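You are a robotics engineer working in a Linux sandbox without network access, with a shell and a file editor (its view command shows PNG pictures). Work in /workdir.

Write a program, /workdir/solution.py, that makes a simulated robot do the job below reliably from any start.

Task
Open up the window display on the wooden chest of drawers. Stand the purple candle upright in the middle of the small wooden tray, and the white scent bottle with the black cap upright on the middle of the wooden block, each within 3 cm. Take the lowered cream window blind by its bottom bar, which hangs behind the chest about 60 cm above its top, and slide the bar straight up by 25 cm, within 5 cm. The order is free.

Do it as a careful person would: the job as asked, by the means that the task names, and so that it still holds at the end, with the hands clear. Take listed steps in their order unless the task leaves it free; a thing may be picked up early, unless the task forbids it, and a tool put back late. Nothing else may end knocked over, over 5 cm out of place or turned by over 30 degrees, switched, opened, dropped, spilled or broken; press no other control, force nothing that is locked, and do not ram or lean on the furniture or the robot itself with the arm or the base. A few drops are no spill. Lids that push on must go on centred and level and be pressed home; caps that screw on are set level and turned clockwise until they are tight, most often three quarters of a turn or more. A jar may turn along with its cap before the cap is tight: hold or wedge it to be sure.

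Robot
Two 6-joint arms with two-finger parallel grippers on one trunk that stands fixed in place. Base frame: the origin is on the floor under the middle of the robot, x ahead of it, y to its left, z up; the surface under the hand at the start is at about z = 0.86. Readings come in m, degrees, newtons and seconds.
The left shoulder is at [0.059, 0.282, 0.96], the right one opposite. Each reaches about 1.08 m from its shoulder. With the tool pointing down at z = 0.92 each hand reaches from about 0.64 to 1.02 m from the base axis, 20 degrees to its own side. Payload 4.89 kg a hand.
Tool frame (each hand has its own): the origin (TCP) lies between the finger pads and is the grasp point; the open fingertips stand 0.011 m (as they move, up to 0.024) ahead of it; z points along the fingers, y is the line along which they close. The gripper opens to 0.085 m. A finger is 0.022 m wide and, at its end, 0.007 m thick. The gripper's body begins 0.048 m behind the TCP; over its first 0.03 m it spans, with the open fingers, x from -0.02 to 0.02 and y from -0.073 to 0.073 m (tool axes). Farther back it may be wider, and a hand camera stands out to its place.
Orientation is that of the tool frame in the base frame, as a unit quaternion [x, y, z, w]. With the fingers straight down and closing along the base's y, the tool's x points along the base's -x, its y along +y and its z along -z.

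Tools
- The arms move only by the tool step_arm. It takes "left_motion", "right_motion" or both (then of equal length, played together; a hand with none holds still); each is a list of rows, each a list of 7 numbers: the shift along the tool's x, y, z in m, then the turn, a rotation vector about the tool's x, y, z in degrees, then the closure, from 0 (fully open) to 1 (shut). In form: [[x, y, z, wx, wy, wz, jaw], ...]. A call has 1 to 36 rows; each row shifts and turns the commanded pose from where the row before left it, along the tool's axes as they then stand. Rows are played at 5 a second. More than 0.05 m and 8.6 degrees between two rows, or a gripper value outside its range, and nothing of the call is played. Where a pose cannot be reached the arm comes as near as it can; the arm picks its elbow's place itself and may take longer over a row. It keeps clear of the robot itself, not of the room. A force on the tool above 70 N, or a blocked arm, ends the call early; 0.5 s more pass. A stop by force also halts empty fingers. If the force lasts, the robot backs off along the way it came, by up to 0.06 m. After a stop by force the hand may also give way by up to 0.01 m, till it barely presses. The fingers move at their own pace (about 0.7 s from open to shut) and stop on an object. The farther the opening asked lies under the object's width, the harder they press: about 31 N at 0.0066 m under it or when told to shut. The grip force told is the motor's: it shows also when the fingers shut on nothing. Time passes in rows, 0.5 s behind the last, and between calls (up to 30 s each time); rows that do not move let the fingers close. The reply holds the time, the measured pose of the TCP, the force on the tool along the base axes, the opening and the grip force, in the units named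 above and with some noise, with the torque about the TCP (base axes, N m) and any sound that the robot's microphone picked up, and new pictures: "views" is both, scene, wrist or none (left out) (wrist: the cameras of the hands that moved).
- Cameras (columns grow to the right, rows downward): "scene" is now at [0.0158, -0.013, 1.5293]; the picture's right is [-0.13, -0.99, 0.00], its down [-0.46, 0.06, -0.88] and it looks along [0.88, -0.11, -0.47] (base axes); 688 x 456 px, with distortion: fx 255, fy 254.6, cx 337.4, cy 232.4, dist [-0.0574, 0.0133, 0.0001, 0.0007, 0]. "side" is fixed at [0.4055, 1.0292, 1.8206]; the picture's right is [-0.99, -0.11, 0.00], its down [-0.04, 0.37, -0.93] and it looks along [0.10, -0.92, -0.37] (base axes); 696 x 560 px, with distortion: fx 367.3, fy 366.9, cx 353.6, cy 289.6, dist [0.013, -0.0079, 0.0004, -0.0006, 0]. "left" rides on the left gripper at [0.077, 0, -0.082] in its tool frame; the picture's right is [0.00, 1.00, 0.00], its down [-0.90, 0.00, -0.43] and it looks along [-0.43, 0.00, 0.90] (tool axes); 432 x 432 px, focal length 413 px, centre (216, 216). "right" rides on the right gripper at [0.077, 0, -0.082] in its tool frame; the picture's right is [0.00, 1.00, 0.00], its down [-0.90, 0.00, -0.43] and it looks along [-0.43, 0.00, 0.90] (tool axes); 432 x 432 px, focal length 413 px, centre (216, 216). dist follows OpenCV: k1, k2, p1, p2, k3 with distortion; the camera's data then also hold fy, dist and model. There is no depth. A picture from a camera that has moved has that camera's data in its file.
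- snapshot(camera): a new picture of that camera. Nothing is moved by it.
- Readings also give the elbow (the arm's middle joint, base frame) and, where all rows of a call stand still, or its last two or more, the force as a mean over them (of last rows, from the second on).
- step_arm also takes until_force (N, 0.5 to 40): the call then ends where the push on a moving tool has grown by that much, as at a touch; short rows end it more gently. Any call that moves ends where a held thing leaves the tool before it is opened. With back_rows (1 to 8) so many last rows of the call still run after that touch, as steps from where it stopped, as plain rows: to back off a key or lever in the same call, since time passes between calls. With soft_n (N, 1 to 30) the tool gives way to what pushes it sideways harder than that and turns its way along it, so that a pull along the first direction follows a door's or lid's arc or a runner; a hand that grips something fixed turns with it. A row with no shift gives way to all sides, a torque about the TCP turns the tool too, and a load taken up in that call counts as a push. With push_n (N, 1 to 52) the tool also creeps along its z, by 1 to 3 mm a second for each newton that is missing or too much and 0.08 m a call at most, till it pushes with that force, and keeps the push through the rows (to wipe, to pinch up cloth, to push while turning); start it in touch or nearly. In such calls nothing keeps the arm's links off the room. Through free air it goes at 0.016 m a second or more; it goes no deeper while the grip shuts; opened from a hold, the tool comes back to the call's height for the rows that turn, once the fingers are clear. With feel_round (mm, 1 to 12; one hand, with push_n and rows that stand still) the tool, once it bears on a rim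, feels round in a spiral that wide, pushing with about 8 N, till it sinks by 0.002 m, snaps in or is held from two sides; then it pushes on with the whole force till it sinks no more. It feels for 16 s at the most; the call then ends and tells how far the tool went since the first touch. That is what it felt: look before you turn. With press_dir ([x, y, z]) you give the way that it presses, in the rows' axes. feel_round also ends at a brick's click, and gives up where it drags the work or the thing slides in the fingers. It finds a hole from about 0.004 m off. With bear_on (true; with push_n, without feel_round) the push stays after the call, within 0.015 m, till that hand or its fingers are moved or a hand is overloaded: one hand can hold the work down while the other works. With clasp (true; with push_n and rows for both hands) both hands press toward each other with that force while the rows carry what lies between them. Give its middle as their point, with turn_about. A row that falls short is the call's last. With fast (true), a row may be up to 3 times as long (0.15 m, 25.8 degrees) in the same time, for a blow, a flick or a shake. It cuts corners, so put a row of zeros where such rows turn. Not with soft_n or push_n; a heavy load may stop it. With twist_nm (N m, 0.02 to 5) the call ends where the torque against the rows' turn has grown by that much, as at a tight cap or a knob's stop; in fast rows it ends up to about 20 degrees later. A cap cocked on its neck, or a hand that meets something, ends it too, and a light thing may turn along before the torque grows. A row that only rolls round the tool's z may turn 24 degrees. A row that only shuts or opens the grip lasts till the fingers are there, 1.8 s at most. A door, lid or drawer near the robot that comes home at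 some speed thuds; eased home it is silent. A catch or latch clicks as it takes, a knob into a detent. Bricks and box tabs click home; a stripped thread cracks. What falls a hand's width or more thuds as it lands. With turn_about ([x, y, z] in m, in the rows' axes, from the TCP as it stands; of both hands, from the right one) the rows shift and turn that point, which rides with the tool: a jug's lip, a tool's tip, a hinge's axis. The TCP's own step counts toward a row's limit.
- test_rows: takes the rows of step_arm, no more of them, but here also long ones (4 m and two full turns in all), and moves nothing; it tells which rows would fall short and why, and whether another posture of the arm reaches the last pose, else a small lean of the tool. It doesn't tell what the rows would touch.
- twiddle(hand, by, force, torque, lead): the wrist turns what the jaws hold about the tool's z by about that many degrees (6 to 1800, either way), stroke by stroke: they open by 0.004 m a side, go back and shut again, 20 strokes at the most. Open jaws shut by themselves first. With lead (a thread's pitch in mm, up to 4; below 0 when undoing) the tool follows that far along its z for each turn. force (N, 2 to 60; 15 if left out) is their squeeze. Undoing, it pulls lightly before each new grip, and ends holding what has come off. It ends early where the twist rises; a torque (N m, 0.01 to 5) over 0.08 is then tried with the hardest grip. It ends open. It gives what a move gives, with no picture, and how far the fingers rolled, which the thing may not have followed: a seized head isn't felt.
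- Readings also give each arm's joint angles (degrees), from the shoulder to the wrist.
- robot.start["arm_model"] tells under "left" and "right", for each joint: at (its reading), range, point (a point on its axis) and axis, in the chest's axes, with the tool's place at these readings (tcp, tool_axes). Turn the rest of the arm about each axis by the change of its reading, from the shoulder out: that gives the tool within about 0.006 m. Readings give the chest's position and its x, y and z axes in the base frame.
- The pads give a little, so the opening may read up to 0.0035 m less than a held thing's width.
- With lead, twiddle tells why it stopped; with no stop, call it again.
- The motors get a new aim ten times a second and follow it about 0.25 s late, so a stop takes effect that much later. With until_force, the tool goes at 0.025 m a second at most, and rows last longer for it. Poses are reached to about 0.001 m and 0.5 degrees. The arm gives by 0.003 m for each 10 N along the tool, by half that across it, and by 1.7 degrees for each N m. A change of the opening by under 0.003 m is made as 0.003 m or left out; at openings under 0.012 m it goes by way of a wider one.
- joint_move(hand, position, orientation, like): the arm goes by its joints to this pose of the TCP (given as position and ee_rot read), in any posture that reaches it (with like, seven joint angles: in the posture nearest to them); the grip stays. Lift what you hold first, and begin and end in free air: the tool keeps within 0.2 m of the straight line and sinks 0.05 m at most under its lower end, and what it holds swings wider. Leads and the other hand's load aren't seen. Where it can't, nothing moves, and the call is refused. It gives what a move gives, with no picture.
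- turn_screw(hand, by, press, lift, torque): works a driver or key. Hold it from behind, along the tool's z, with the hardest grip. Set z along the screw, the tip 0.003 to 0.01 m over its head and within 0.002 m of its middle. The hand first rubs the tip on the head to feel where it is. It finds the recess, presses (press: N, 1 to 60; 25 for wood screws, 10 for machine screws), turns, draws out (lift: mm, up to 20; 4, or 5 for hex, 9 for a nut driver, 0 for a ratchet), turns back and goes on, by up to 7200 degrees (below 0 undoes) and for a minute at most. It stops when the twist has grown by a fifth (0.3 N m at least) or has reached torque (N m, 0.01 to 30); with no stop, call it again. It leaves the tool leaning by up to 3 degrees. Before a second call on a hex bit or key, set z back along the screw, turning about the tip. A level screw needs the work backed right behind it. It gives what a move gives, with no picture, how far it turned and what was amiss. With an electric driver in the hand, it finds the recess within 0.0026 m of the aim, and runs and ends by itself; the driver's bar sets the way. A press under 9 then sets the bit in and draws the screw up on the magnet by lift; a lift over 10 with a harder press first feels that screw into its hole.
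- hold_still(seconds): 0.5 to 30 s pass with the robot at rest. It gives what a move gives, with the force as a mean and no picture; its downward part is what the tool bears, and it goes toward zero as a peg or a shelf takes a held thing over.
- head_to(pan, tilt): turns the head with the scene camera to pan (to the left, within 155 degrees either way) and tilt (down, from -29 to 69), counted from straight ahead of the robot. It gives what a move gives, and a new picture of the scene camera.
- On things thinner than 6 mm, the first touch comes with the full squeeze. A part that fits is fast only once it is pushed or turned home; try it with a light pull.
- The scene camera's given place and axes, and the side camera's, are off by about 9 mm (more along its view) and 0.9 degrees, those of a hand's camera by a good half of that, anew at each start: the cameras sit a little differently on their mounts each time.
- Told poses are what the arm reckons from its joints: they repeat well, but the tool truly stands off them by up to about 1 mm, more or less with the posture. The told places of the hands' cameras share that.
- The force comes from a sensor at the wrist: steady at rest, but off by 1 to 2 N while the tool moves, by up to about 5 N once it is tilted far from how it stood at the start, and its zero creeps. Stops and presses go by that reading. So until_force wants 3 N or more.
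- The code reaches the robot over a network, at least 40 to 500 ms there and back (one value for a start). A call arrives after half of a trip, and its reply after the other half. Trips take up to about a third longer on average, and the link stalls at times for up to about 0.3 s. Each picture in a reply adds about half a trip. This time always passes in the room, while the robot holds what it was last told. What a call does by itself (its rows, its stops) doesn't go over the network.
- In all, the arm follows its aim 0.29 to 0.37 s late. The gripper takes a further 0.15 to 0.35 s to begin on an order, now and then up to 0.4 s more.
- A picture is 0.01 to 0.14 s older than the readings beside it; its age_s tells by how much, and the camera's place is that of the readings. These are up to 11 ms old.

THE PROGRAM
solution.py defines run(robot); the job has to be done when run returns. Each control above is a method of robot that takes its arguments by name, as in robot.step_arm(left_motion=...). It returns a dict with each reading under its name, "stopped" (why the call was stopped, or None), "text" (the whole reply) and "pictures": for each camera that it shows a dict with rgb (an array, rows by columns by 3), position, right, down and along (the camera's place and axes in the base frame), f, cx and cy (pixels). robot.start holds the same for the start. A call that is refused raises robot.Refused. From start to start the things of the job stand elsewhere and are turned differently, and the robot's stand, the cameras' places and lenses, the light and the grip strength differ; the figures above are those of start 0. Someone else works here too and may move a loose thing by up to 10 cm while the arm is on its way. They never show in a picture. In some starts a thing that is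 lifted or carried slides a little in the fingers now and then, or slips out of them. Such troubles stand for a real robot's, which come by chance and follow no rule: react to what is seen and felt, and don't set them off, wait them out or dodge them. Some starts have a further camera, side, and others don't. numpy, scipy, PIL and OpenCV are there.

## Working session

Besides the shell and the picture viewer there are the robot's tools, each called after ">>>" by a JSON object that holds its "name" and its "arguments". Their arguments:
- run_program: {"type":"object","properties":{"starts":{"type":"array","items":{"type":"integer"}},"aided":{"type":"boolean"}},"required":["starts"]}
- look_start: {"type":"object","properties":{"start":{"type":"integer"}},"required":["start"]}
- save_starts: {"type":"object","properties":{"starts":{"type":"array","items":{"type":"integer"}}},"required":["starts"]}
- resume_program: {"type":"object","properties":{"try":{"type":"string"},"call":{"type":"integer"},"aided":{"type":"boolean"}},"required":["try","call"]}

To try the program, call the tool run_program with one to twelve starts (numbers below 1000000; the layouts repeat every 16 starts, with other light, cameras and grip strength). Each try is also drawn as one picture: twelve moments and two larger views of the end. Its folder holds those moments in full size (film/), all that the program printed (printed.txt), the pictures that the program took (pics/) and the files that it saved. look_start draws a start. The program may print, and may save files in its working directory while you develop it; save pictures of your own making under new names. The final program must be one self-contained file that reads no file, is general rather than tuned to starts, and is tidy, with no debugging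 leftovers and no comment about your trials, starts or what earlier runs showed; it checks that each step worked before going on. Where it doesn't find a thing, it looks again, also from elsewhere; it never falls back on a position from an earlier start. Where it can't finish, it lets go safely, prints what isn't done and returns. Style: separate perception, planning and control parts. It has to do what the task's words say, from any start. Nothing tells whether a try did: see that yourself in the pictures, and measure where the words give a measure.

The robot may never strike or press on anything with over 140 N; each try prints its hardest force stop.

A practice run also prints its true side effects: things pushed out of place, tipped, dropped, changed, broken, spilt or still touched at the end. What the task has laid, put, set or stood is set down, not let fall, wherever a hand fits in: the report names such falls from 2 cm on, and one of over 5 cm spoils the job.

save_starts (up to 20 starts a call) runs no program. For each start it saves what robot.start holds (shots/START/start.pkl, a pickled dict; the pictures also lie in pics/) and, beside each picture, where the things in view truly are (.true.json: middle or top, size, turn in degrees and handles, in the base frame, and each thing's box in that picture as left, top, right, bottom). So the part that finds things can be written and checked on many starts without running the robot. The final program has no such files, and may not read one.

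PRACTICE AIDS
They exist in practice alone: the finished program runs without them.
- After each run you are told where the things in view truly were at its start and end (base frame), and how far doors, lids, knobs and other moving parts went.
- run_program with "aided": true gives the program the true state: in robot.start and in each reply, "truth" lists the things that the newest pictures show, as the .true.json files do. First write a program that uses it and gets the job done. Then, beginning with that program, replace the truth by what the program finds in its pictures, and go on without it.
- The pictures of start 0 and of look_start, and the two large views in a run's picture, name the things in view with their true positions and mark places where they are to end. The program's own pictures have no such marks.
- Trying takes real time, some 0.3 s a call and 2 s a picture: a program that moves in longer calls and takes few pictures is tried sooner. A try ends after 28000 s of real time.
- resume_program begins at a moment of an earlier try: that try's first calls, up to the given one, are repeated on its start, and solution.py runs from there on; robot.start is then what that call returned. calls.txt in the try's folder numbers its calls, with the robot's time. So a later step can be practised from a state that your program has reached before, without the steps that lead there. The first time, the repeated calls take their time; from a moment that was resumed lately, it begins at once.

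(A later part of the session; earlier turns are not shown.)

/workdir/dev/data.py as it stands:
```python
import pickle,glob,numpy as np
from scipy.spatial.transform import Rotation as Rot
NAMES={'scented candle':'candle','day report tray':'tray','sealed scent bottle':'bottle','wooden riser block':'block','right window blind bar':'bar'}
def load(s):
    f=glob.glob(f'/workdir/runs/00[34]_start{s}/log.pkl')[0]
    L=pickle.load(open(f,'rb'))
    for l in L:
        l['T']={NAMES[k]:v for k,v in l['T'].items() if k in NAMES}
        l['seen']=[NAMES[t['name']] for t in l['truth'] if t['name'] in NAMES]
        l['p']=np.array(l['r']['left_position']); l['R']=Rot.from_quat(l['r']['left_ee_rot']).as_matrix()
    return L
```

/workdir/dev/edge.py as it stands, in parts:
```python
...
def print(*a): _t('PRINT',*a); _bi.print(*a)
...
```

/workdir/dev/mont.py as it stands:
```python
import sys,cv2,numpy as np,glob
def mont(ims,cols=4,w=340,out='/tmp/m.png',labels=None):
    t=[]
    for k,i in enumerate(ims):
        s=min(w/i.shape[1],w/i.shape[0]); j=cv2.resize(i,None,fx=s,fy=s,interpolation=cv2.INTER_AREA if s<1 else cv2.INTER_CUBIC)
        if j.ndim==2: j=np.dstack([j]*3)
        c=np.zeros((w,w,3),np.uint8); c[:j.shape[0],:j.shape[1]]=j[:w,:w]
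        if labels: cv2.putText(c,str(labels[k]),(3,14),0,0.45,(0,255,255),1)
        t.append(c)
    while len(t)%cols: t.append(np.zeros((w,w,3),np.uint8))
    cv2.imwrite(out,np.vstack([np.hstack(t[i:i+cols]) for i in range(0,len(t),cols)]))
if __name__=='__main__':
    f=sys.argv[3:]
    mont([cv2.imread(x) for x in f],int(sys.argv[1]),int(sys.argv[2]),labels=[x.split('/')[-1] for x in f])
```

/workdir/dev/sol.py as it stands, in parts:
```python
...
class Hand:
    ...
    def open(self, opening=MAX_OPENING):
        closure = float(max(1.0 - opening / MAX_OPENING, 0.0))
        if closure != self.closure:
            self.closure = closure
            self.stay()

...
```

```bash
cd /workdir && cat dev/tr.sh dev/off.py dev/log.py dev/drop_part.py dev/paths.py dev/ed.py; ls runs/009_start41 runs/009_start41/film | head -40
```

```text
#!/bin/bash
# compact trace: tr.sh run from to [marker]
grep -vE "scores|find_stand|hindrance|follow |find_bar|correction|cushions" runs/$1/trace.txt | sed -E "s/ step_arm [0-9.]+//; s/\['left'\] //; s/ \([0-9.]+s\)//; s/stopped in row/ST/; s/\(left hand\): //; s/, /,/g; s/  +/ /g; s/ q \[[^]]*\]//; s/the force on the tool/F/" | cut -c1-170 | awk "/${4:-choose_plan}/{f=1} f" | sed -n "${2:-1},${3:-60}p"
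import sys,pickle,glob,importlib,time
sys.path.insert(0,'/workdir/dev')
from sol import *
from mont import mont
from data import NAMES
np.set_printoptions(precision=4,suppress=True,linewidth=200)
SH={'candle':CANDLE,'bottle':BOTTLE,'block':BLOCK,'tray':TRAY}
class Run:
    def __init__(s,name):
        s.L=pickle.load(open(f'/workdir/runs/{name}/log.pkl','rb')); s.corr=None; s.wood=None
        s.corr=camera_correction(View(s.pic(0)),s.tool(0))
        dn=[i for i,l in enumerate(s.L) if 'left' in l['pics'] and s.tool(i).rot[2,2]<-.95][:2]
        s.wood=np.mean([s.view(i).wood_colour() for i in dn],axis=0)
    def tool(s,i):
        r=s.L[i]['r']; return Pose(np.array(r['left_position']),Rotation.from_quat(r['left_ee_rot']).as_matrix())
    def pic(s,i): return dict(s.L[i]['pics']['left'],position=s.tool(i).apply(CAMERA_IN_TOOL))
    def view(s,i):
        if 'left' not in s.L[i]['pics']:
            v=View(s.L[i]['pics']['scene']); v.wood=v.wood_colour(); return v
        v=View(s.pic(i),s.corr); v.wood=s.wood
        return v.without([s.tool(i).apply(x) for x in finger_solids(s.L[i]['r']['left_width'])])
    def truth(s,i):
        T={}
        for l in s.L[:i+1]:
            for t in l['r'].get('truth',[]):
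                if t['name'] in NAMES: T[NAMES[t['name']]]=t
        return T
def tpose(t,sh): return Pose(np.array(t['centre'])-UP*sh.height/2,turn('z',t['yaw']))
def draw(v,items,z=2,img=None):
    im=cv2.resize((v.rgb[...,::-1] if img is None else np.dstack([(img*255).clip(0,255).astype(np.uint8)]*3)).copy(),None,fx=z,fy=z,interpolation=cv2.INTER_CUBIC)
    im[cv2.resize(v.clear,None,fx=z,fy=z,interpolation=0)==0]//=2
    for sh,p in items:
        for u in v.project(p.apply(sh.edges[:,:3])): cv2.circle(im,tuple(((u+.5)*z).astype(int).tolist()),1,(0,255,0),-1)
        for u in v.project(p.apply(sh.spots[:,:3])): cv2.circle(im,tuple(((u+.5)*z).astype(int).tolist()),1,(0,0,255),-1)
    return im
def fp(p): return None if p is None else f'{p.pos} yaw {np.degrees(np.arctan2(p.rot[1,0],p.rot[0,0])):.0f} tilt {p.tilt:.0f} az {np.degrees(np.arctan2(p.rot[1,2],p.rot[0,2])):.0f}'


# ---- dev harness
import pickle as _pk, time as _tm, builtins as _bi
_LOG=[]
def _t(*a): _bi.print(*a,file=open('trace.txt','a'))
def print(*a): _t('PRINT',*a); _bi.print(*a)
np.set_printoptions(precision=4,suppress=True,linewidth=200)
def _f(x):
    if isinstance(x,Pose): return f'P({x.pos} yaw {np.degrees(np.arctan2(x.rot[1,0],x.rot[0,0])):.0f} tilt {x.tilt:.0f} az {np.degrees(np.arctan2(x.rot[1,2],x.rot[0,2])):.0f})'
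    if isinstance(x,Shape): return x.name
    if isinstance(x,Plan): return f'Plan(w {x.grip.width} pick {_f(x.pick)} place {_f(x.place)} cost {x.cost:.4f})'
    if isinstance(x,Sighting): return f'{_f(x.pose)} {x.score:.2f}'
    if isinstance(x,(list,tuple)): return '['+', '.join(map(_f,x[:4]))+']'
    if isinstance(x,View): return 'V'
    return str(x)
def _wrap(o,n):
    d=o if isinstance(o,dict) else None
    fn=d[n] if d is not None else getattr(o,n)
    def w(*a,**k):
        t=_tm.process_time(); r=fn(*a,**k)
        _t(' ',n,*[_f(x) for x in a if isinstance(x,Shape)],'->',_f(r),f'({_tm.process_time()-t:.1f}s)'); return r
    if d is not None: d[n]=w
    else: setattr(o,n,w)
for _n in ('find_bar','find_loose','find_stand','find_again','find_cushions','camera_correction','plan_laying'): _wrap(globals(),_n)
for _n in ('choose_plan','hindrance','stand_shift','lower'): _wrap(Arranger,_n)
_wrap(Display,'follow')
_bo=best_of
def best_of(s):
    s=list(s); r=_bo(s); _t('      scores',[round(float(x.score),2) for x in s]); return r
class _Rec:
    def __init__(s,r): s._r=r; s.start=r.start; s.Refused=r.Refused; s.n=0
    def __getattr__(s,n):
        def c(**k):
            r=getattr(s._r,n)(**k); s.n+=1
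            if 'left_position' in r and not r.get('pictures'): _t(s.n,n,r['clock'],r['left_position'],'F',r['left_ft_force'],'w',r['left_width'],r['left_finger_force'],'q',[round(q) for q in r['left_joint angles']],(r['stopped'] or '')[:70])
            if n=='test_rows' and 'every row' not in r['text']: _t(s.n,r['text'][:250])
            if r.get('pictures'):
                _LOG.append(dict(n=s.n,r={k:v for k,v in r.items() if k!='pictures'},pics={c:p for c,p in r['pictures'].items() if c!='right'}))
                _t(s.n,'PIC',len(_LOG)-1,list(r['pictures']),[(t['name'][-6:],t['centre'],t.get('tilt')) for t in r.get('truth',[]) if 'scent' in t['name']])
            return r
        return c
_run=run
def run(robot):
    try: _run(_Rec(robot))
    finally: _pk.dump(_LOG,open('log.pkl','wb'))

# ---- injected drops (practice only)
_MODE='@MODE@'
_carry=Arranger.carry; _done=set()
def _drop(self,shape,grip,place):
    if shape in _done: return _carry(self,shape,grip,place)
    _done.add(shape); h=self.hand
    rng=np.random.default_rng(int(abs(h.robot.start['pictures']['left']['rgb'][::7,::7].astype(int).sum()))+len(_done))
    way,_=plan_carry(shape,grip,h.tool,place,self.display.terrain(shape),self.body)
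    st=STAND_OF[shape]; inv=self.display.poses[st].inverse(); half=np.array([.1,.07]) if st is TRAY else np.array([.065,.06])
    d=np.array([(abs(inv.apply(w.pos)[:2])-half).max() for w in way])
    if _MODE=='edge':
        want=rng.uniform(-.03,.03) if st is TRAY else rng.uniform(-.004,.03)
        k=int(np.argmin(abs(d-want))); rows=h.rows(way[:k+1],CARRY_STEP); n=len(rows); rows=h.rows(way[:k+2],CARRY_STEP)
        h.play(rows[:n]); h.open(grip.width+.02)
    else:
        te=self.display.terrain(shape)
        for _ in range(300):
            k=rng.integers(len(way)); az=rng.uniform(0,360); R=turn('z',az)@turn('y',55)@turn('z',-az)
            base=way[k].pos+np.r_[rng.normal(0,.04,2),0]; t=Pose(base,R@turn('z',az+rng.choice([0,180]))@TOOL_DOWN)
            pts=(t@grip.tool.inverse()).apply(np.vstack(shape.solids)); t=t.shifted(UP*rise_needed(pts,te,.01,.004,.004))
            top=(t@grip.tool.inverse()).apply(UP*.13)
            if (t@grip.tool.inverse()).pos[2]<TOP_Z+.06 and top[0]>te.x_range[0]+.07 and t.pos[0]>te.x_range[0]+.07 and cost_at(t,grip,te,self.body)<1 and h.reaches(t.shifted(.03*UP),t): break
        _carry(self,shape,grip,t); h.move(t,step=.01); h.open(grip.width+.02)
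    _t('DROPPED',shape.name,_f(h.tool)); raise Setback('injected drop')
Arranger.carry=_drop
import sys; sys.path.insert(0,'/workdir/dev')
from off import *
from ev3 import handle
st=pickle.load(open(sorted(glob.glob('/workdir/shots/*/start.pkl'))[0],'rb')); body=ArmBody(st)
ims=[]
for d in sorted(glob.glob('/workdir/runs/00[78]_*'))[:16]:
    name=d.split('/')[-1]; R=Run(name); T=R.truth(6); h=handle(name)
    D=Display(None,None,body,h); D.poses={SH[k]:tpose(T[k],SH[k]) for k in SH}; D.cushions=(h[1]-.315,h[1]+.215)
    te=D.terrain(); im=np.dstack([(te._grown[0.0]*1500).clip(0,200).astype(np.uint8)]*3); im[te.xs<te.x_range[0]]=(60,0,0)
    im=cv2.resize(im,None,fx=3,fy=3,interpolation=0)
    for sh in (BOTTLE,CANDLE):
        t=D.terrain(sh); p=plan_moves(sh,D.poses[sh],standing_on(D.seat(sh)),t,body)[0]
        way,c=plan_carry(sh,p.grip,p.pick,p.place,t,body)
        for w in way:
            f=(w@p.grip.tool.inverse()).pos; cv2.circle(im,tuple(((f[:2]-te.ORIGIN)/te.CELL*3).astype(int).tolist()),3,(0,255,0) if f[2]<.89 else (0,255,255) if f[2]<.92 else (0,0,255),-1)
    ims.append(im[270:810,330:800].transpose(1,0,2)[::-1,::-1].copy())
mont(ims,4,400)
def sub(f,a,b):
    f='/workdir/dev/src/'+f if not f.startswith('/') else f
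    s=open(f).read(); assert s.count(a)==1,(f,s.count(a),a); open(f,'w').write(s.replace(a,b))
H,S,P,L,C,J='00_head.py','10_shapes.py','20_perception.py','30_planning.py','40_control.py','50_job.py'
runs/009_start41:
calls.txt
film
film.png
log.pkl
pics
printed.txt
solution.py
trace.txt

runs/009_start41/film:
00_0s.png
01_21s.png
02_59s.png
03_82s.png
04_140s.png
05_190s.png
06_299s.png
07_393s.png
08_498s.png
09_633s.png
10_850s.png
11_1035s.png
```

```bash
cd /workdir && dev/tr.sh 009_start41 1 70 DROPPED | cut -c1-220
```

```text
DROPPED candle P([0.4983 0.3693 0.965 ] yaw -159 tilt 180 az -53)
PRINT Setback: injected drop; looking again.
36 [0.4986,0.3685,1.1317] F [0.5,-0.2,-0.1] w 0.0851 0.1 
37 [0.2953,0.3189,1.3504] F [0.2,-0.2,0.5] w 0.0851 0.1 
38 PIC 10 [('candle',[0.43,0.371,0.898],90),('bottle',[0.338,0.149,0.925],0)]
39 [0.2957,0.0804,1.3505] F [0.0,0.6,0.4] w 0.0851 0.0 
40 PIC 11 [('candle',[0.43,0.371,0.898],90),('bottle',[0.338,0.149,0.925],0)]
 find_loose candle -> P([0.4727 0.3662 0.9015] yaw -36 tilt 92 az 177)
 find_loose bottle -> P([0.3395 0.1462 0.86 ] yaw 14 tilt 0 az 0)
41 [0.4589,0.209,1.1395] F [0.3,0.1,0.3] w 0.0851 0.0 
42 PIC 12 [('candle',[0.43,0.371,0.898],90),('bottle',[0.338,0.149,0.925],0)]
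43 [0.2968,0.2754,1.1378] F [0.9,0.3,0.3] w 0.0851 0.0 
44 PIC 13 [('candle',[0.43,0.371,0.898],90),('bottle',[0.338,0.149,0.925],0)]
45 [0.2971,0.4622,1.1391] F [0.5,-0.3,0.0] w 0.0851 0.1 
46 PIC 14 [('candle',[0.43,0.371,0.898],90),('bottle',[0.338,0.149,0.925],0)]
47 [0.459,0.5295,1.1385] F [0.2,-0.4,-0.1] w 0.0851 0.0 
48 PIC 15 [('candle',[0.43,0.371,0.898],90),('bottle',[0.338,0.149,0.925],0)]
 find_loose candle -> P([0.4735 0.3686 0.8992] yaw 85 tilt 91 az 177)
49 [0.4562,0.2683,1.132] F [0.4,0.1,0.3] w 0.0851 0.1 
50 PIC 16 [('candle',[0.43,0.371,0.898],90),('bottle',[0.338,0.149,0.925],0)]
 find_again tray -> P([0.5708 0.2697 0.86 ] yaw 87 tilt 0 az 0)
51 left hand would fall short: row 2,3,4,5 (row 2: the arm would meet the robot's body; short by 0.029 m and 8.0 degrees; another posture of the arm reaches the last pose
52 left hand would fall short: row 2,3,4,5 (row 2: the arm would meet the robot's body; short by 0.029 m and 8.0 degrees; another posture of the arm reaches the last pose
53 left hand would fall short: row 1,2,3,4 (row 1: the arm would meet the robot's body; short by 0.011 m and 3.0 degrees; another posture of the arm reaches the last pose
54 left hand would fall short: row 1,2,3,4 (row 1: the arm would meet the robot's body; short by 0.011 m and 3.0 degrees; another posture of the arm reaches the last pose
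55 left hand would fall short: row 2,3,4,5 (row 2: the arm would meet the robot's body; short by 0.029 m and 8.0 degrees; another posture of the arm reaches the last pose
56 left hand would fall short: row 2,3,4,5 (row 2: the arm would meet the robot's body; short by 0.029 m and 8.0 degrees; another posture of the arm reaches the last pose
57 left hand would fall short: row 1,2,3,4 (row 1: the arm would meet the robot's body; short by 0.011 m and 3.0 degrees; another posture of the arm reaches the last pose
58 left hand would fall short: row 1,2,3,4 (row 1: the arm would meet the robot's body; short by 0.011 m and 3.0 degrees; another posture of the arm reaches the last pose
59 left hand would fall short: row 1,2,3,4 (row 1: the arm would meet the robot's body; short by 0.011 m and 3.0 degrees; another posture of the arm reaches the last pose
60 left hand would fall short: row 2,3,4,5 (row 2: the arm would meet the robot's body; short by 0.029 m and 8.0 degrees; another posture of the arm reaches the last pose
61 left hand would fall short: row 2,3,4,5 (row 2: the arm would meet the robot's body; short by 0.029 m and 8.0 degrees; another posture of the arm reaches the last pose
 choose_plan candle -> Plan(w 0.076 pick P([0.4063 0.3722 0.9008] yaw 177 tilt 154 az -3) place P([0.5705 0.267 0.9313] yaw 84 tilt 115 az 84) cost 0.0339)
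63 [0.3665,0.3741,1.1362] F [0.9,0.1,0.5] w 0.0851 0.1 
64 [0.3672,0.3736,0.9822] F [1.2,0.3,0.3] w 0.0851 0.0 
65 PIC 17 [('candle',[0.335,0.367,0.898],90),('bottle',[0.338,0.149,0.925],0)]
 find_again candle -> None
PRINT Setback: the candle isn't where it was; looking again.
66 [0.367,0.3741,1.1363] F [1.1,-0.1,-0.1] w 0.0851 0.1 
67 [0.2963,0.3198,1.3497] F [0.2,0.1,-0.3] w 0.0851 0.1 
68 PIC 18 [('candle',[0.335,0.367,0.898],90),('bottle',[0.338,0.149,0.925],0)]
69 [0.2957,0.0798,1.3501] F [0.8,-0.2,0.3] w 0.0851 0.1 
70 PIC 19 [('candle',[0.335,0.367,0.898],90),('bottle',[0.338,0.149,0.925],0)]
 find_loose candle -> P([0.3783 0.3668 0.8992] yaw -42 tilt 91 az -180)
 find_loose bottle -> P([0.3391 0.1468 0.86 ] yaw 104 tilt 0 az 0)
71 [0.3634,0.2056,1.1371] F [0.5,-0.3,0.7] w 0.0851 0.1 
72 PIC 20 [('candle',[0.335,0.367,0.898],90),('bottle',[0.338,0.149,0.925],0)]
73 [0.2463,0.2738,1.1375] F [1.1,0.0,0.0] w 0.0851 0.0 
74 PIC 21 [('candle',[0.335,0.367,0.898],90),('bottle',[0.338,0.149,0.925],0)]
75 [0.2453,0.3977,1.138] F [0.5,-0.3,-0.1] w 0.0851 0.2 
76 PIC 22 [('candle',[0.335,0.367,0.898],90),('bottle',[0.338,0.149,0.925],0)]
77 [0.3648,0.5271,1.1384] F [0.3,0.0,0.3] w 0.0851 0.0 
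78 PIC 23 [('candle',[0.335,0.367,0.898],90),('bottle',[0.338,0.149,0.925],0)]
 find_loose candle -> P([0.379 0.3684 0.8994] yaw 81 tilt 91 az -178)
79 [0.3753,0.0402,1.1888] F [1.0,0.0,0.2] w 0.0851 0.1 
80 PIC 24 [('candle',[0.335,0.367,0.898],90),('bottle',[0.338,0.149,0.925],0)]
 find_again block -> P([0.4881 0.0428 0.86 ] yaw 15 tilt 0 az 0)
 choose_plan bottle -> Plan(w 0.055 pick P([0.3391 0.1468 0.947 ] yaw -166 tilt 180 az 0) place P([0.4881 0.0428 1.037 ] yaw 180 tilt 180 az 0) cost 0.0060)
82 [0.3391,0.1474,1.1324] F [0.5,-0.1,0.1] w 0.0851 0.1 
83 [0.3392,0.1473,1.1325] F [0.6,0.2,0.1] w 0.0792 0.1 
84 PIC 25 [('candle',[0.335,0.367,0.898],90),('bottle',[0.338,0.149,0.925],0)]
 find_again bottle -> P([0.3386 0.1485 0.86 ] yaw 106 tilt 0 az 0)
85 [0.3401,0.147,1.0371] F [0.2,0.0,0.4] w 0.0792 0.1 
86 PIC 26 [('candle',[0.335,0.367,0.898],90),('bottle',[0.338,0.149,0.925],0)]
 find_again bottle -> P([0.3387 0.1491 0.86 ] yaw 105 tilt 0 az 0)
87 [0.3379,0.1493,1.027] F [0.6,0.0,0.4] w 0.0792 0.2 
88 [0.3391,0.1489,0.9469] F [0.4,0.1,0.4] w 0.0792 0.1 
89 [0.3391,0.149,0.9471] F [0.1,1.0,0.4] w 0.0549 45.0 
90 [0.4842,0.1074,1.0594] F [0.4,0.5,-2.3] w 0.0549 44.7 
91 [0.4843,0.1073,1.0596] F [0.6,0.3,0.4] w 0.0756 0.2 
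```

```bash
cd /workdir && dev/tr.sh 009_start41 70 700 DROPPED | grep -E "choose_plan|PRINT|find_loose candle|find_again candle|plan_laying|lower|DROPP" | cut -c1-200 | head -70; cat runs/009_start41/printed.txt
```

```text
DROPPED bottle P([0.4843 0.1073 1.0596] yaw -172 tilt 180 az -41)
PRINT Setback: injected drop; looking again.
 find_loose candle -> P([0.3784 0.3664 0.9013] yaw -35 tilt 91 az -179)
 find_loose candle -> P([0.3789 0.3691 0.8996] yaw -66 tilt 91 az -178)
 choose_plan bottle -> Plan(w 0.055 pick P([0.4042 0.1782 0.8965] yaw -69 tilt 136 az -73) place P([0.4814 0.0414 1.0234] yaw -170 tilt 135 az 10) cost 0.0201)
 lower bottle -> True
 find_loose candle -> P([0.378 0.3676 0.8997] yaw 56 tilt 91 az -179)
 find_loose candle -> P([0.3788 0.3685 0.8991] yaw -79 tilt 91 az -178)
 plan_laying candle -> [Plan(w 0.076 pick P([0.3128 0.3666 0.9011] yaw -178 tilt 179 az 2) place P([0.3685 0.356 0.901 ] yaw -180 tilt 180 az -90) cost 0.0055),Plan(w 0.0
 choose_plan candle -> Plan(w 0.076 pick P([0.3128 0.3666 0.9011] yaw -178 tilt 179 az 2) place P([0.3685 0.356 0.901 ] yaw -180 tilt 180 az -90) cost 0.0055)
 find_again candle -> P([0.3788 0.3685 0.8991] yaw -79 tilt 91 az -179)
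 lower candle -> True
 find_loose candle -> P([0.434 0.3607 0.9025] yaw -149 tilt 93 az 180)
 find_loose candle -> P([0.435 0.3613 0.9002] yaw -70 tilt 92 az -180)
 plan_laying candle -> [Plan(w 0.076 pick P([0.369 0.3612 0.9014] yaw -180 tilt 178 az 0) place P([0.3685 0.356 0.901 ] yaw -180 tilt 180 az -90) cost 0.0055),Plan(w 0.07
 choose_plan candle -> Plan(w 0.076 pick P([0.369 0.3612 0.9014] yaw -180 tilt 178 az 0) place P([0.3685 0.356 0.901 ] yaw -180 tilt 180 az -90) cost 0.0055)
 find_again candle -> P([0.4347 0.3618 0.9002] yaw -70 tilt 92 az -180)
 lower candle -> True
 find_loose candle -> P([0.4339 0.3549 0.9025] yaw -129 tilt 93 az 180)
 find_loose candle -> P([0.4346 0.3562 0.9004] yaw -62 tilt 92 az -180)
 plan_laying candle -> [Plan(w 0.076 pick P([0.3686 0.3559 0.9015] yaw -180 tilt 178 az 0) place P([0.3685 0.356 0.901 ] yaw -180 tilt 180 az -90) cost 0.0055),Plan(w 0.0
 choose_plan candle -> Plan(w 0.076 pick P([0.3686 0.3559 0.9015] yaw -180 tilt 178 az 0) place P([0.3685 0.356 0.901 ] yaw -180 tilt 180 az -90) cost 0.0055)
 find_again candle -> P([0.4344 0.3563 0.9004] yaw -63 tilt 92 az -180)
 lower candle -> True
 find_loose candle -> P([0.4336 0.3547 0.9022] yaw 155 tilt 93 az 179)
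 find_loose candle -> P([0.4343 0.3559 0.9003] yaw -55 tilt 92 az 180)
 plan_laying candle -> [Plan(w 0.076 pick P([0.3683 0.3561 0.9015] yaw 180 tilt 178 az -0) place P([0.3685 0.356 0.901 ] yaw 180 tilt 180 az 90) cost 0.0055),Plan(w 0.076
 choose_plan candle -> Plan(w 0.076 pick P([0.3683 0.3561 0.9015] yaw 180 tilt 178 az -0) place P([0.3685 0.356 0.901 ] yaw 180 tilt 180 az 90) cost 0.0055)
 find_again candle -> P([0.4344 0.3562 0.9003] yaw -55 tilt 92 az 180)
 lower candle -> True
 find_loose candle -> P([0.4338 0.3541 0.9024] yaw 170 tilt 93 az 179)
 find_loose candle -> P([0.4344 0.3556 0.9007] yaw -47 tilt 92 az 180)
 plan_laying candle -> [Plan(w 0.076 pick P([0.3683 0.3557 0.9016] yaw 180 tilt 178 az -0) place P([0.3685 0.356 0.901 ] yaw 180 tilt 180 az 90) cost 0.0055),Plan(w 0.076
 choose_plan candle -> Plan(w 0.076 pick P([0.3683 0.3557 0.9016] yaw 180 tilt 178 az -0) place P([0.3685 0.356 0.901 ] yaw 180 tilt 180 az 90) cost 0.0055)
 find_again candle -> P([0.434 0.3553 0.9007] yaw -47 tilt 92 az 180)
 lower candle -> True
 find_loose candle -> P([0.4335 0.3548 0.9026] yaw -175 tilt 93 az 180)
 find_loose candle -> P([0.4345 0.3557 0.8999] yaw -74 tilt 91 az -179)
 plan_laying candle -> [Plan(w 0.076 pick P([0.3684 0.355 0.9013] yaw -179 tilt 179 az 1) place P([0.3685 0.356 0.901 ] yaw -180 tilt 180 az -90) cost 0.0055),Plan(w 0.07
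 choose_plan candle -> Plan(w 0.076 pick P([0.3684 0.355 0.9013] yaw -179 tilt 179 az 1) place P([0.3685 0.356 0.901 ] yaw -180 tilt 180 az -90) cost 0.0055)
 find_again candle -> P([0.4342 0.3558 0.8999] yaw -74 tilt 91 az -180)
 lower candle -> True
 find_loose candle -> P([0.4355 0.3553 0.9025] yaw -179 tilt 93 az -180)
 find_loose candle -> P([0.436 0.3574 0.8991] yaw -79 tilt 91 az -178)
PRINT Not done: candle
Setback: injected drop; looking again.
Setback: the candle isn't where it was; looking again.
Setback: injected drop; looking again.
Not done: candle
```

View /workdir/runs/009_start41/film.png

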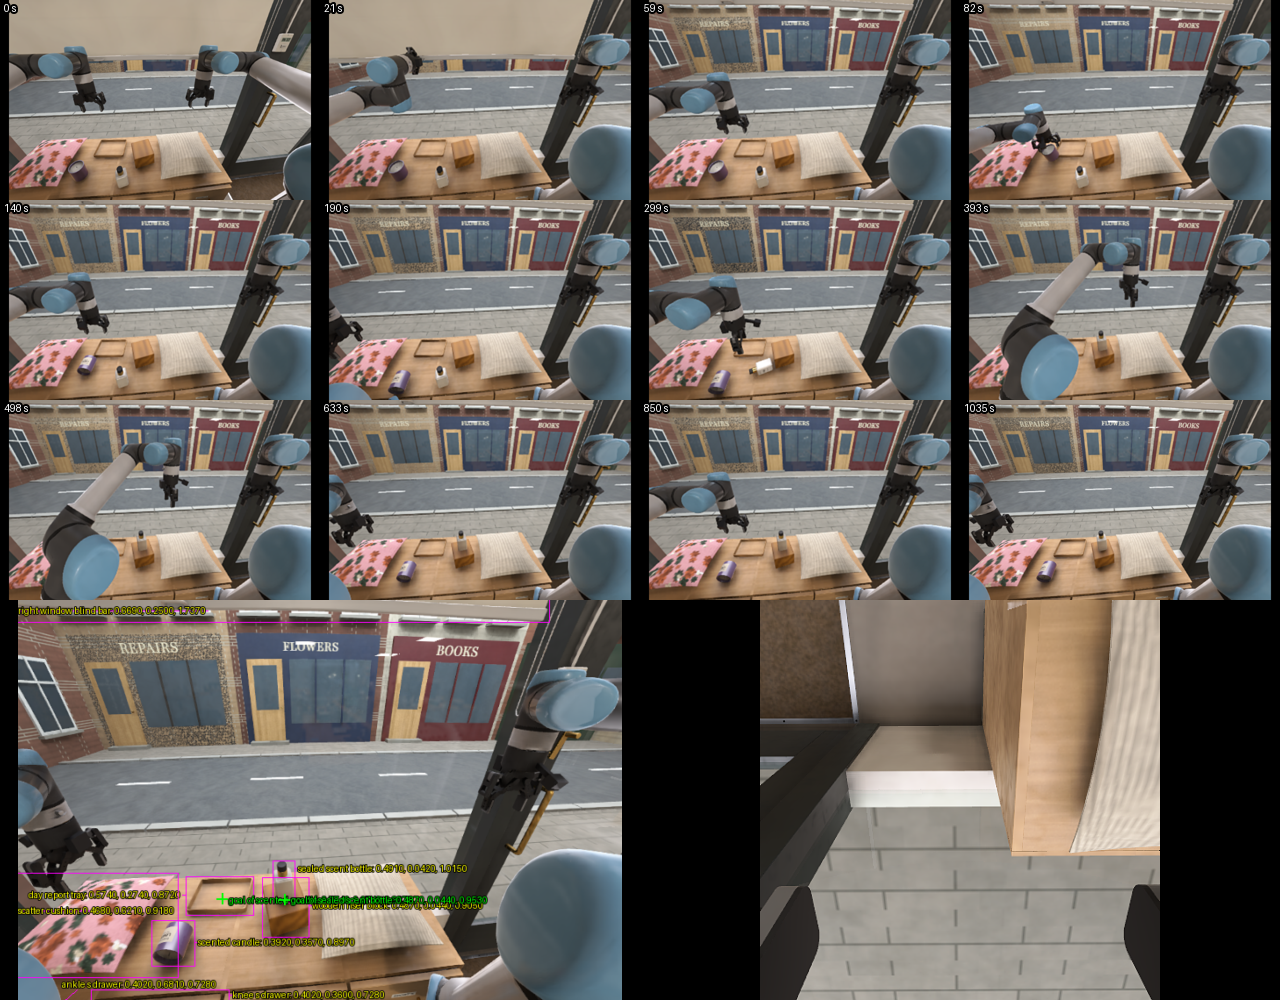

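```bash
cd /workdir && for r in 35 37; do echo == $r; dev/tr.sh 009_start$r 1 700 DROPPED | grep -E "choose_plan|PRINT|find_loose|find_again|plan_laying|lower|DROPP|ST " | cut -c1-200 | head -34; done; python3 - <<'E'
import cv2,glob,numpy as np
ims=[]
for r in (35,37):
    im=cv2.imread(f'/workdir/runs/009_start{r}/film.png'); ims.append(im[600:1000,0:640])
cv2.imwrite('/tmp/m.png',np.hstack(ims))
E
```

```text
== 35
DROPPED bottle P([0.5276 0.1901 1.0593] yaw -180 tilt 180 az -135)
PRINT Setback: injected drop; looking again.
 find_loose candle -> P([0.3676 0.2872 0.86 ] yaw -5 tilt 0 az 0)
 find_loose bottle -> P([0.5343 0.1975 0.9037] yaw -35 tilt 99 az 107)
 find_loose bottle -> P([0.545 0.1986 0.8875] yaw 110 tilt 90 az 110)
 find_again tray -> P([0.6437 0.3281 0.86 ] yaw 13 tilt 0 az 0)
 choose_plan candle -> Plan(w 0.076 pick P([0.3676 0.2872 0.918 ] yaw 175 tilt 180 az 0) place P([0.6437 0.3281 0.922 ] yaw 180 tilt 180 az 0) cost 0.0056)
 find_again candle -> P([0.3692 0.2855 0.86 ] yaw -7 tilt 0 az 0)
 find_again candle -> P([0.3707 0.2847 0.86 ] yaw -6 tilt 0 az 0)
PRINT Setback: the fingers didn't close on the candle; looking again.
 find_loose candle -> P([0.4386 0.3544 0.86 ] yaw 14 tilt 0 az 0)
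 find_loose bottle -> P([0.5351 0.1983 0.9008] yaw -119 tilt 97 az 104)
 find_loose bottle -> P([0.5445 0.198 0.8876] yaw 148 tilt 90 az 110)
 find_loose candle -> P([0.4407 0.3517 0.86 ] yaw 1 tilt 0 az 0)
 find_again tray -> P([0.6439 0.3279 0.86 ] yaw 13 tilt 0 az 0)
 choose_plan candle -> Plan(w 0.076 pick P([0.4407 0.3517 0.918 ] yaw 161 tilt 180 az 0) place P([0.6439 0.3279 0.922 ] yaw -180 tilt 180 az 0) cost 0.0062)
 find_again candle -> P([0.441 0.3523 0.86 ] yaw 5 tilt 0 az 0)
 find_again candle -> P([0.4417 0.3515 0.86 ] yaw 2 tilt 0 az 0)
DROPPED candle P([0.552 0.3809 0.9649] yaw 162 tilt 180 az 81)
PRINT Setback: injected drop; looking again.
 find_loose candle -> P([0.467 0.4732 0.9049] yaw 163 tilt 95 az -86)
 find_loose bottle -> P([0.5339 0.1975 0.9029] yaw -133 tilt 97 az 104)
 find_loose bottle -> P([0.5442 0.1984 0.8875] yaw 111 tilt 90 az 110)
 find_loose candle -> None
 find_again block -> P([0.5316 0.1249 0.86 ] yaw 20 tilt 0 az 0)
 plan_laying bottle -> []
PRINT Setback: the hand has no room at the bottle; looking again.
 find_loose candle -> P([0.466 0.4727 0.9042] yaw 169 tilt 94 az -87)
 find_loose bottle -> P([0.5354 0.1987 0.9022] yaw -125 tilt 97 az 105)
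 find_loose bottle -> P([0.5444 0.1987 0.8875] yaw 110 tilt 89 az 110)
 find_loose candle -> None
 find_again tray -> P([0.6442 0.3283 0.86 ] yaw 13 tilt 0 az 0)
 choose_plan candle -> Plan(w 0.076 pick P([0.4701 0.4051 0.9016] yaw 93 tilt 141 az 93) place P([0.6445 0.3259 0.9317] yaw -84 tilt 125 az 96) cost 0.0262)
 find_again candle -> P([0.4722 0.4681 0.9042] yaw 168 tilt 94 az -88)
== 37
DROPPED candle P([0.5276 0.3628 0.965 ] yaw 178 tilt 180 az 0)
PRINT Setback: injected drop; looking again.
 find_loose candle -> P([0.4948 0.3657 0.8999] yaw -42 tilt 91 az -176)
 find_loose bottle -> P([0.4611 0.0693 0.86 ] yaw 47 tilt 0 az 0)
 find_loose candle -> P([0.4988 0.363 0.8985] yaw -82 tilt 91 az -176)
 find_again tray -> P([0.6502 0.3683 0.86 ] yaw 5 tilt 0 az 0)
 choose_plan candle -> Plan(w 0.076 pick P([0.4316 0.3586 0.9005] yaw -176 tilt 154 az 4) place P([0.6498 0.3656 0.9313] yaw 81 tilt 115 az 81) cost 0.0227)
 find_again candle -> P([0.4997 0.3617 0.8985] yaw -82 tilt 91 az -176)
 find_again tray -> None
71 [0.6507,0.365,0.9326] F [-0.9,2.2,-2.5] w 0.0756 21.9 ST 8 F changed by as much
 lower candle -> True
 find_loose candle -> P([0.6483 0.3731 0.86 ] yaw -14 tilt 0 az 0)
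 find_loose bottle -> P([0.4616 0.0686 0.86 ] yaw 48 tilt 0 az 0)
 find_loose candle -> P([0.6498 0.368 0.864 ] yaw 6 tilt 0 az 0)
 find_again block -> P([0.6425 0.0774 0.86 ] yaw 84 tilt 0 az 0)
 choose_plan bottle -> Plan(w 0.055 pick P([0.4616 0.0686 0.947 ] yaw 138 tilt 180 az 0) place P([0.6425 0.0774 1.037 ] yaw 180 tilt 180 az 0) cost 0.0073)
 find_again bottle -> P([0.4634 0.0672 0.86 ] yaw 47 tilt 0 az 0)
 find_again bottle -> P([0.4641 0.066 0.86 ] yaw 47 tilt 0 az 0)
DROPPED bottle P([0.5779 0.076 1.0587] yaw 180 tilt 180 az 0)
PRINT Setback: injected drop; looking again.
 find_loose candle -> P([0.6481 0.3733 0.86 ] yaw -14 tilt 0 az 0)
 find_loose bottle -> P([0.559 0.0779 0.9179] yaw -14 tilt 108 az -158)
 find_loose bottle -> None
 find_loose candle -> P([0.6494 0.3689 0.864 ] yaw -13 tilt 0 az 0)
 find_again block -> P([0.6423 0.0773 0.86 ] yaw 85 tilt 0 az 0)
 plan_laying bottle -> []
PRINT Setback: the hand has no room at the bottle; looking again.
 find_loose candle -> P([0.6478 0.3732 0.86 ] yaw -14 tilt 0 az 0)
 find_loose bottle -> P([0.5581 0.0798 0.918 ] yaw -3 tilt 109 az -156)
 find_loose bottle -> None
 find_loose candle -> P([0.6502 0.3693 0.864 ] yaw 5 tilt 0 az 0)
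 find_again block -> P([0.6412 0.0778 0.86 ] yaw 85 tilt 0 az 0)
 plan_laying bottle -> []
PRINT Setback: the hand has no room at the bottle; looking again.
```

View /tmp/m.png

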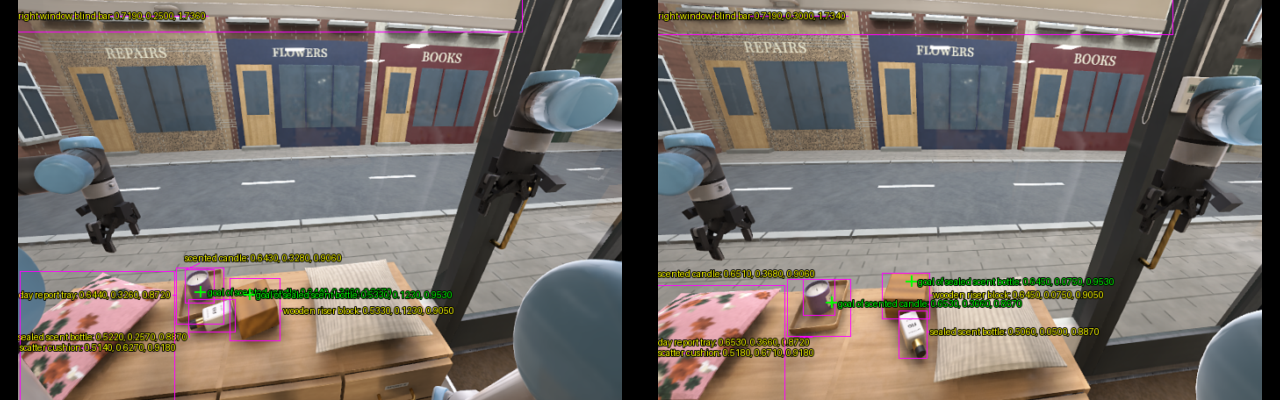

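```bash
cd /workdir && dev/tr.sh 009_start36 1 700 DROPPED | grep -E "choose_plan|PRINT|find_loose candle|find_again|plan_laying|lower|DROPP|ST " | cut -c1-200 | head -40; python3 - <<'E'
import sys; sys.path.insert(0,'/workdir/dev')
from off import *
for d in sorted(glob.glob('/workdir/runs/00[4-9]_*')):
    try: L=pickle.load(open(d+'/log.pkl','rb'))
    except Exception as e: continue
    last={}; out=[]
    for l in L:
        for t in l['r'].get('truth',[]):
            n=NAMES.get(t['name'])
            if n in('tray','block'):
                c=np.array(t['centre'])
                if n in last and np.linalg.norm(c-last[n])>.004: out.append((l['n'],n,(c-last[n]).round(3)[:2].tolist()))
                last[n]=c
    if out: print(d[14:],out)
E
```

```text
DROPPED candle P([0.5391 0.3065 0.9653] yaw -175 tilt 180 az -88)
PRINT Setback: injected drop; looking again.
 find_loose candle -> P([0.5287 0.3032 0.86 ] yaw 0 tilt 0 az 0)
 find_loose candle -> P([0.5323 0.3066 0.86 ] yaw -10 tilt 0 az 0)
 find_again tray -> P([0.6708 0.3057 0.86 ] yaw 178 tilt 0 az 0)
 choose_plan candle -> Plan(w 0.076 pick P([0.5323 0.3066 0.918 ] yaw 170 tilt 180 az 0) place P([0.6708 0.3057 0.922 ] yaw 180 tilt 180 az 0) cost 0.0073)
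 find_again candle -> P([0.5309 0.306 0.86 ] yaw -8 tilt 0 az 0)
 find_again candle -> P([0.532 0.307 0.86 ] yaw -8 tilt 0 az 0)
59 [0.5476,0.3079,0.9652] F [0.3,-0.3,-0.1] w 0.0639 0.1 ST 6 the held thing left the tool; the comman
PRINT Setback: the candle slipped out; looking again.
 find_loose candle -> P([0.5279 0.2958 0.86 ] yaw 2 tilt 0 az 0)
 find_loose candle -> P([0.5315 0.299 0.86 ] yaw -8 tilt 0 az 0)
 find_again block -> P([0.6474 0.1062 0.86 ] yaw 15 tilt 0 az 0)
 choose_plan bottle -> Plan(w 0.055 pick P([0.4587 0.1551 0.947 ] yaw -151 tilt 180 az 0) place P([0.6474 0.1062 1.037 ] yaw 180 tilt 180 az 0) cost 0.0067)
 find_again bottle -> P([0.4606 0.1563 0.86 ] yaw 28 tilt 0 az 0)
 find_again bottle -> P([0.4613 0.1574 0.86 ] yaw 28 tilt 0 az 0)
DROPPED bottle P([0.5638 0.1063 1.0593] yaw 180 tilt 180 az 90)
PRINT Setback: injected drop; looking again.
 find_loose candle -> P([0.528 0.2961 0.86 ] yaw 1 tilt 0 az 0)
 find_loose candle -> P([0.5309 0.299 0.86 ] yaw -5 tilt 0 az 0)
 find_again block -> P([0.6479 0.107 0.86 ] yaw 16 tilt 0 az 0)
 choose_plan bottle -> Plan(w 0.055 pick P([0.458 0.1541 0.8939] yaw -174 tilt 135 az 6) place P([0.6479 0.1133 1.0234] yaw -90 tilt 135 az -90) cost 0.0196)
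 find_again bottle -> P([0.5326 0.1617 0.8876] yaw -84 tilt 90 az -175)
 find_again block -> None
121 [0.6484,0.1127,1.0227] F [-0.3,-1.1,-1.3] w 0.0553 44.7 ST 8 F changed by as much
 lower bottle -> True
 find_loose candle -> P([0.5279 0.296 0.86 ] yaw 1 tilt 0 az 0)
 find_loose candle -> P([0.5312 0.2987 0.86 ] yaw -4 tilt 0 az 0)
 find_again tray -> P([0.6709 0.3057 0.86 ] yaw -2 tilt 0 az 0)
 choose_plan candle -> Plan(w 0.076 pick P([0.5312 0.2987 0.918 ] yaw -164 tilt 180 az 0) place P([0.6709 0.3057 0.922 ] yaw -180 tilt 180 az 0) cost 0.0075)
 find_again candle -> P([0.5306 0.2979 0.86 ] yaw -6 tilt 0 az 0)
 find_again candle -> P([0.5318 0.2992 0.86 ] yaw -7 tilt 0 az 0)
155 [0.5455,0.2948,0.9646] F [-0.2,0.3,0.3] w 0.0644 0.0 ST 6 the held thing left the tool; the comman
PRINT Setback: the candle slipped out; looking again.
 find_loose candle -> P([0.5274 0.296 0.86 ] yaw -0 tilt 0 az 0)
 find_loose candle -> P([0.5315 0.2997 0.86 ] yaw 5 tilt 0 az 0)
 find_again tray -> P([0.671 0.3057 0.86 ] yaw -2 tilt 0 az 0)
 choose_plan candle -> Plan(w 0.076 pick P([0.5315 0.2997 0.918 ] yaw -155 tilt 180 az 0) place P([0.671 0.3057 0.922 ] yaw -180 tilt 180 az 0) cost 0.0079)
 find_again candle -> P([0.5312 0.2984 0.86 ] yaw 7 tilt 0 az 0)
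 find_again candle -> P([0.5322 0.2996 0.86 ] yaw 5 tilt 0 az 0)
007_start19 [(39, 'tray', [0.004, 0.001])]
008_start33 [(121, 'tray', [0.03, 0.003])]
009_start35 [(40, 'tray', [0.004, 0.002])]
009_start36 [(38, 'tray', [0.047, 0.001])]
009_start41 [(95, 'tray', [0.004, 0.003])]
```

```bash
cd /workdir && cat dev/ev3.py; grep -n "PIC\|find_loose\|scores" runs/009_start37/trace.txt | awk '/DROPPED/{f=1} 1' | sed -n 60,110p | cut -c1-150
```

```text
"""offline evaluation of the survey + study on logged runs: ev3.py glob [all]"""
import os; os.environ['OMP_NUM_THREADS']='1'; os.environ['OPENBLAS_NUM_THREADS']='1'
import sys,re; sys.path.insert(0,'/workdir/dev')
from off import *
import sol
from multiprocessing import Pool
cv2.setNumThreads(1)
def groups(R):
    G=[]; i=0; n=len(R.L)
    hi=lambda k: k<n and 'left' in R.L[k]['pics'] and R.tool(k).rot[2,2]<-.99 and abs(R.tool(k).pos[2]-1.35)<.01
    while i<n:
        if hi(i) and hi(i+1):
            j=i+2
            while hi(j): j+=1
            st=[]
            while True:
                dy=lambda k: abs((R.tool(j).yaw-R.tool(j+k).yaw+180)%360-180) if j+k<n else 0
                m=3 if abs(dy(2)-130)<2 else 4 if abs(dy(3)-160)<3 and abs(dy(2)-135)<3 else 0
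                if not m: break
                st.append((j,m)); j+=m
            G.append((i,st)); i=j
        else: i+=1
    return G
def handle(name):
    m=re.findall(r'find_bar -> \[([^\]]*)\]',open(f'/workdir/runs/{name}/trace.txt').read())
    return np.array(m[-1].split(),float)
def desc(sh,p,t):
    if p is None: return f'{sh.name} NONE (true {t["centre"]} tilt {t.get("tilt")})'
    e=(sh.middle(p)-t['centre'])*1000
    return f'{sh.name} e {e.round().astype(int)} tilt {p.tilt:.0f}/{t.get("tilt")} az {np.degrees(np.arctan2(p.rot[1,2],p.rot[0,2])):.0f}'+(' !!!' if np.abs(e).max()>14 or abs(p.tilt-t.get('tilt',0))>12 else '')
def job(a):
    name,i,st,g0=a; R=Run(name); T=R.truth(i+1); out=[]
    last=[]; bo=sol.best_of
    def b2(s):
        s=list(s); last[:]=sorted([round(float(x.score),2) for x in s])[::-1]; return bo(s)
    D=Display(None,None,None,handle(name))
    def cush(V):
        D.cushions=find_cushions(D.hiding(V,*D.poses),(D.x_range[0]+.05,D.x_range[1]-.1),np.mean([p.pos[1] for p in D.poses.values()]))
    if g0!=i:
        T0=R.truth(g0+1); D.poses={SH[k]:tpose(T0[k],SH[k]) for k in ('candle','bottle')}
        for k in ('block','tray'): D.poses[SH[k]]=tpose(T0[k],SH[k])
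        cush([R.view(g0),R.view(g0+1)])
    t=time.process_time(); V=[R.view(i),R.view(i+1)]; D.find_things(V)
    sc=lambda sh,V: match(sh,V,D.poses[sh].pos[None],D.poses[sh].rot[None],.001)[0] if sh in D.poses else 0
    out.append(f'{name} #{i} '+' | '.join(desc(SH[k],D.poses.get(SH[k]),T[k])+f' s{sc(SH[k],V):.2f}' for k in ('candle','bottle'))+''.join(f' | {k} '+('NONE !!!' if SH[k] not in D.poses else f'{np.hypot(*(D.poses[SH[k]].pos-T[k]["centre"])[:2])*1000:.0f}') for k in ('block','tray'))+f' {time.process_time()-t:.0f}s')
    for j,m in st:
        V=[R.view(j+k) for k in range(m)]; c=(R.tool(j).pos+R.tool(j+m-1).pos)/2-[.08*(m==4),0,0]; V=(V+V[1:2])[:4]
        for sh in (CANDLE,BOTTLE):
            if sh in D.poses and np.hypot(*(sh.middle(D.poses[sh])-c-[.05,0,0])[:2])<.07:
                it=iter(V); D.view_from=lambda t: next(it); D.study(sh)
                p=D.poses.get(sh); fl=0
                if p is not None:
                    rot=p.rot@turn('y',180); fl=refine(sh,V,Pose(sh.middle(p)-rot[:,2]*sh.height/2,rot),(.003,)*3,(3,3,3)).score
                out.append(f'      study #{j} '+desc(sh,p,T[sh.name])+f' s{sc(sh,V):.2f} flipped {fl:.2f}')
    return '\n'.join(out)
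if __name__=='__main__':
    jobs=[]
    for d in sorted(sum([glob.glob('/workdir/runs/'+g) for g in sys.argv[1].split(',')],[])):
        name=d.split('/')[-1]; R=Run(name); seen=set(); G=groups(R)
        for i,st in G:
            T=R.truth(i+1); key=tuple(np.round(np.r_[T['candle']['centre'],T['bottle']['centre']]*100))
            fallen=max(T['candle'].get('tilt',0),T['bottle'].get('tilt',0))>5
            if key not in seen and (fallen or len(sys.argv)>2): jobs.append((name,i,st,G[0][0]))
            seen.add(key)
    with Pool(os.cpu_count()) as p:
        for r in p.imap(job,jobs): print(r,flush=True)
150:81 PIC 22 ['left'] [('candle', [0.651, 0.368, 0.906], 0), ('bottle', [0.464, 0.065, 0.925], 0)]
152:83 PIC 23 ['left'] [('candle', [0.651, 0.368, 0.906], 0), ('bottle', [0.464, 0.065, 0.925], 0)]
154:85 PIC 24 ['left'] [('candle', [0.651, 0.368, 0.906], 0), ('bottle', [0.464, 0.065, 0.925], 0)]
155:      scores [0.68, 0.67, 0.67, 0.68]
156:  find_loose candle -> P([0.6498 0.368  0.864 ] yaw 6 tilt 0 az 0) (3.1s)
158:87 PIC 25 ['left'] [('candle', [0.651, 0.368, 0.906], 0), ('bottle', [0.464, 0.065, 0.925], 0)]
159:      scores [0.68, 0.5, 0.68, 0.41]
165:91 PIC 26 ['left'] [('candle', [0.651, 0.368, 0.906], 0), ('bottle', [0.464, 0.065, 0.925], 0)]
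166:      scores [0.62, 0.62, 0.61, 0.62]
170:93 PIC 27 ['left'] [('candle', [0.651, 0.368, 0.906], 0), ('bottle', [0.464, 0.065, 0.925], 0)]
171:      scores [0.61, 0.62, 0.61, 0.61]
184:102 PIC 28 ['left'] [('candle', [0.651, 0.368, 0.906], 0), ('bottle', [0.506, 0.05, 0.887], 90)]
186:104 PIC 29 ['left'] [('candle', [0.651, 0.368, 0.906], 0), ('bottle', [0.506, 0.05, 0.887], 90)]
187:      scores [0.65, 0.51, 0.51, 0.65]
189:      scores [0.73, 0.73, 0.73, 0.73]
190:  find_loose candle -> P([0.6481 0.3733 0.86  ] yaw -14 tilt 0 az 0) (1.7s)
191:      scores [0.33, 0.33, 0.33, 0.32]
192:      scores [0.33, 0.37, 0.33, 0.37, 0.58, 0.54, 0.58, 0.57, 0.58, 0.57, 0.37, 0.43]
193:      scores [0.33, 0.58]
194:      scores [0.25, 0.39]
195:      scores [0.58, 0.39]
196:  find_loose bottle -> P([0.559  0.0779 0.9179] yaw -14 tilt 108 az -158) (8.2s)
197:      scores [0.69, 0.56, 0.56, 0.59]
199:      scores [0.72, 0.71, 0.44, 0.47]
202:106 PIC 30 ['left'] [('candle', [0.651, 0.368, 0.906], 0), ('bottle', [0.506, 0.05, 0.887], 90)]
204:108 PIC 31 ['left'] [('candle', [0.651, 0.368, 0.906], 0), ('bottle', [0.506, 0.05, 0.887], 90)]
206:110 PIC 32 ['left'] [('candle', [0.651, 0.368, 0.906], 0), ('bottle', [0.506, 0.05, 0.887], 90)]
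208:112 PIC 33 ['left'] [('candle', [0.651, 0.368, 0.906], 0), ('bottle', [0.506, 0.05, 0.887], 90)]
209:      scores [0.15, 0.14, 0.16, 0.13]
210:      scores [0.15, 0.15, 0.16, 0.16, 0.48, 0.47, 0.48, 0.47, 0.48, 0.47, 0.46, 0.47]
211:      scores [0.16, 0.48]
212:      scores [0.21, 0.27]
213:      scores [0.48, 0.27]
214:  find_loose bottle -> None (9.5s)
216:114 PIC 34 ['left'] [('candle', [0.651, 0.368, 0.906], 0), ('bottle', [0.506, 0.05, 0.887], 90)]
218:116 PIC 35 ['left'] [('candle', [0.651, 0.368, 0.906], 0), ('bottle', [0.506, 0.05, 0.887], 90)]
220:118 PIC 36 ['left'] [('candle', [0.651, 0.368, 0.906], 0), ('bottle', [0.506, 0.05, 0.887], 90)]
222:120 PIC 37 ['left'] [('candle', [0.651, 0.368, 0.906], 0), ('bottle', [0.506, 0.05, 0.887], 90)]
223:      scores [0.68, 0.68, 0.69, 0.68]
224:  find_loose candle -> P([0.6494 0.3689 0.864 ] yaw -13 tilt 0 az 0) (3.2s)
226:122 PIC 38 ['left'] [('candle', [0.651, 0.368, 0.906], 0), ('bottle', [0.506, 0.05, 0.887], 90)]
227:      scores [0.63, 0.48, 0.63, 0.47]
234:125 PIC 39 ['left'] [('candle', [0.651, 0.368, 0.906], 0), ('bottle', [0.506, 0.05, 0.887], 90)]
236:127 PIC 40 ['left'] [('candle', [0.651, 0.368, 0.906], 0), ('bottle', [0.506, 0.05, 0.887], 90)]
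237:      scores [0.64, 0.5, 0.5, 0.64]
239:      scores [0.71, 0.73, 0.73, 0.71]
240:  find_loose candle -> P([0.6478 0.3732 0.86  ] yaw -14 tilt 0 az 0) (1.7s)
241:      scores [0.32, 0.32, 0.32, 0.33]
242:      scores [0.32, 0.33, 0.32, 0.35, 0.56, 0.55, 0.56, 0.56, 0.56, 0.55, 0.42, 0.42]
243:      scores [0.33, 0.56]
244:      scores [0.25, 0.39]
```

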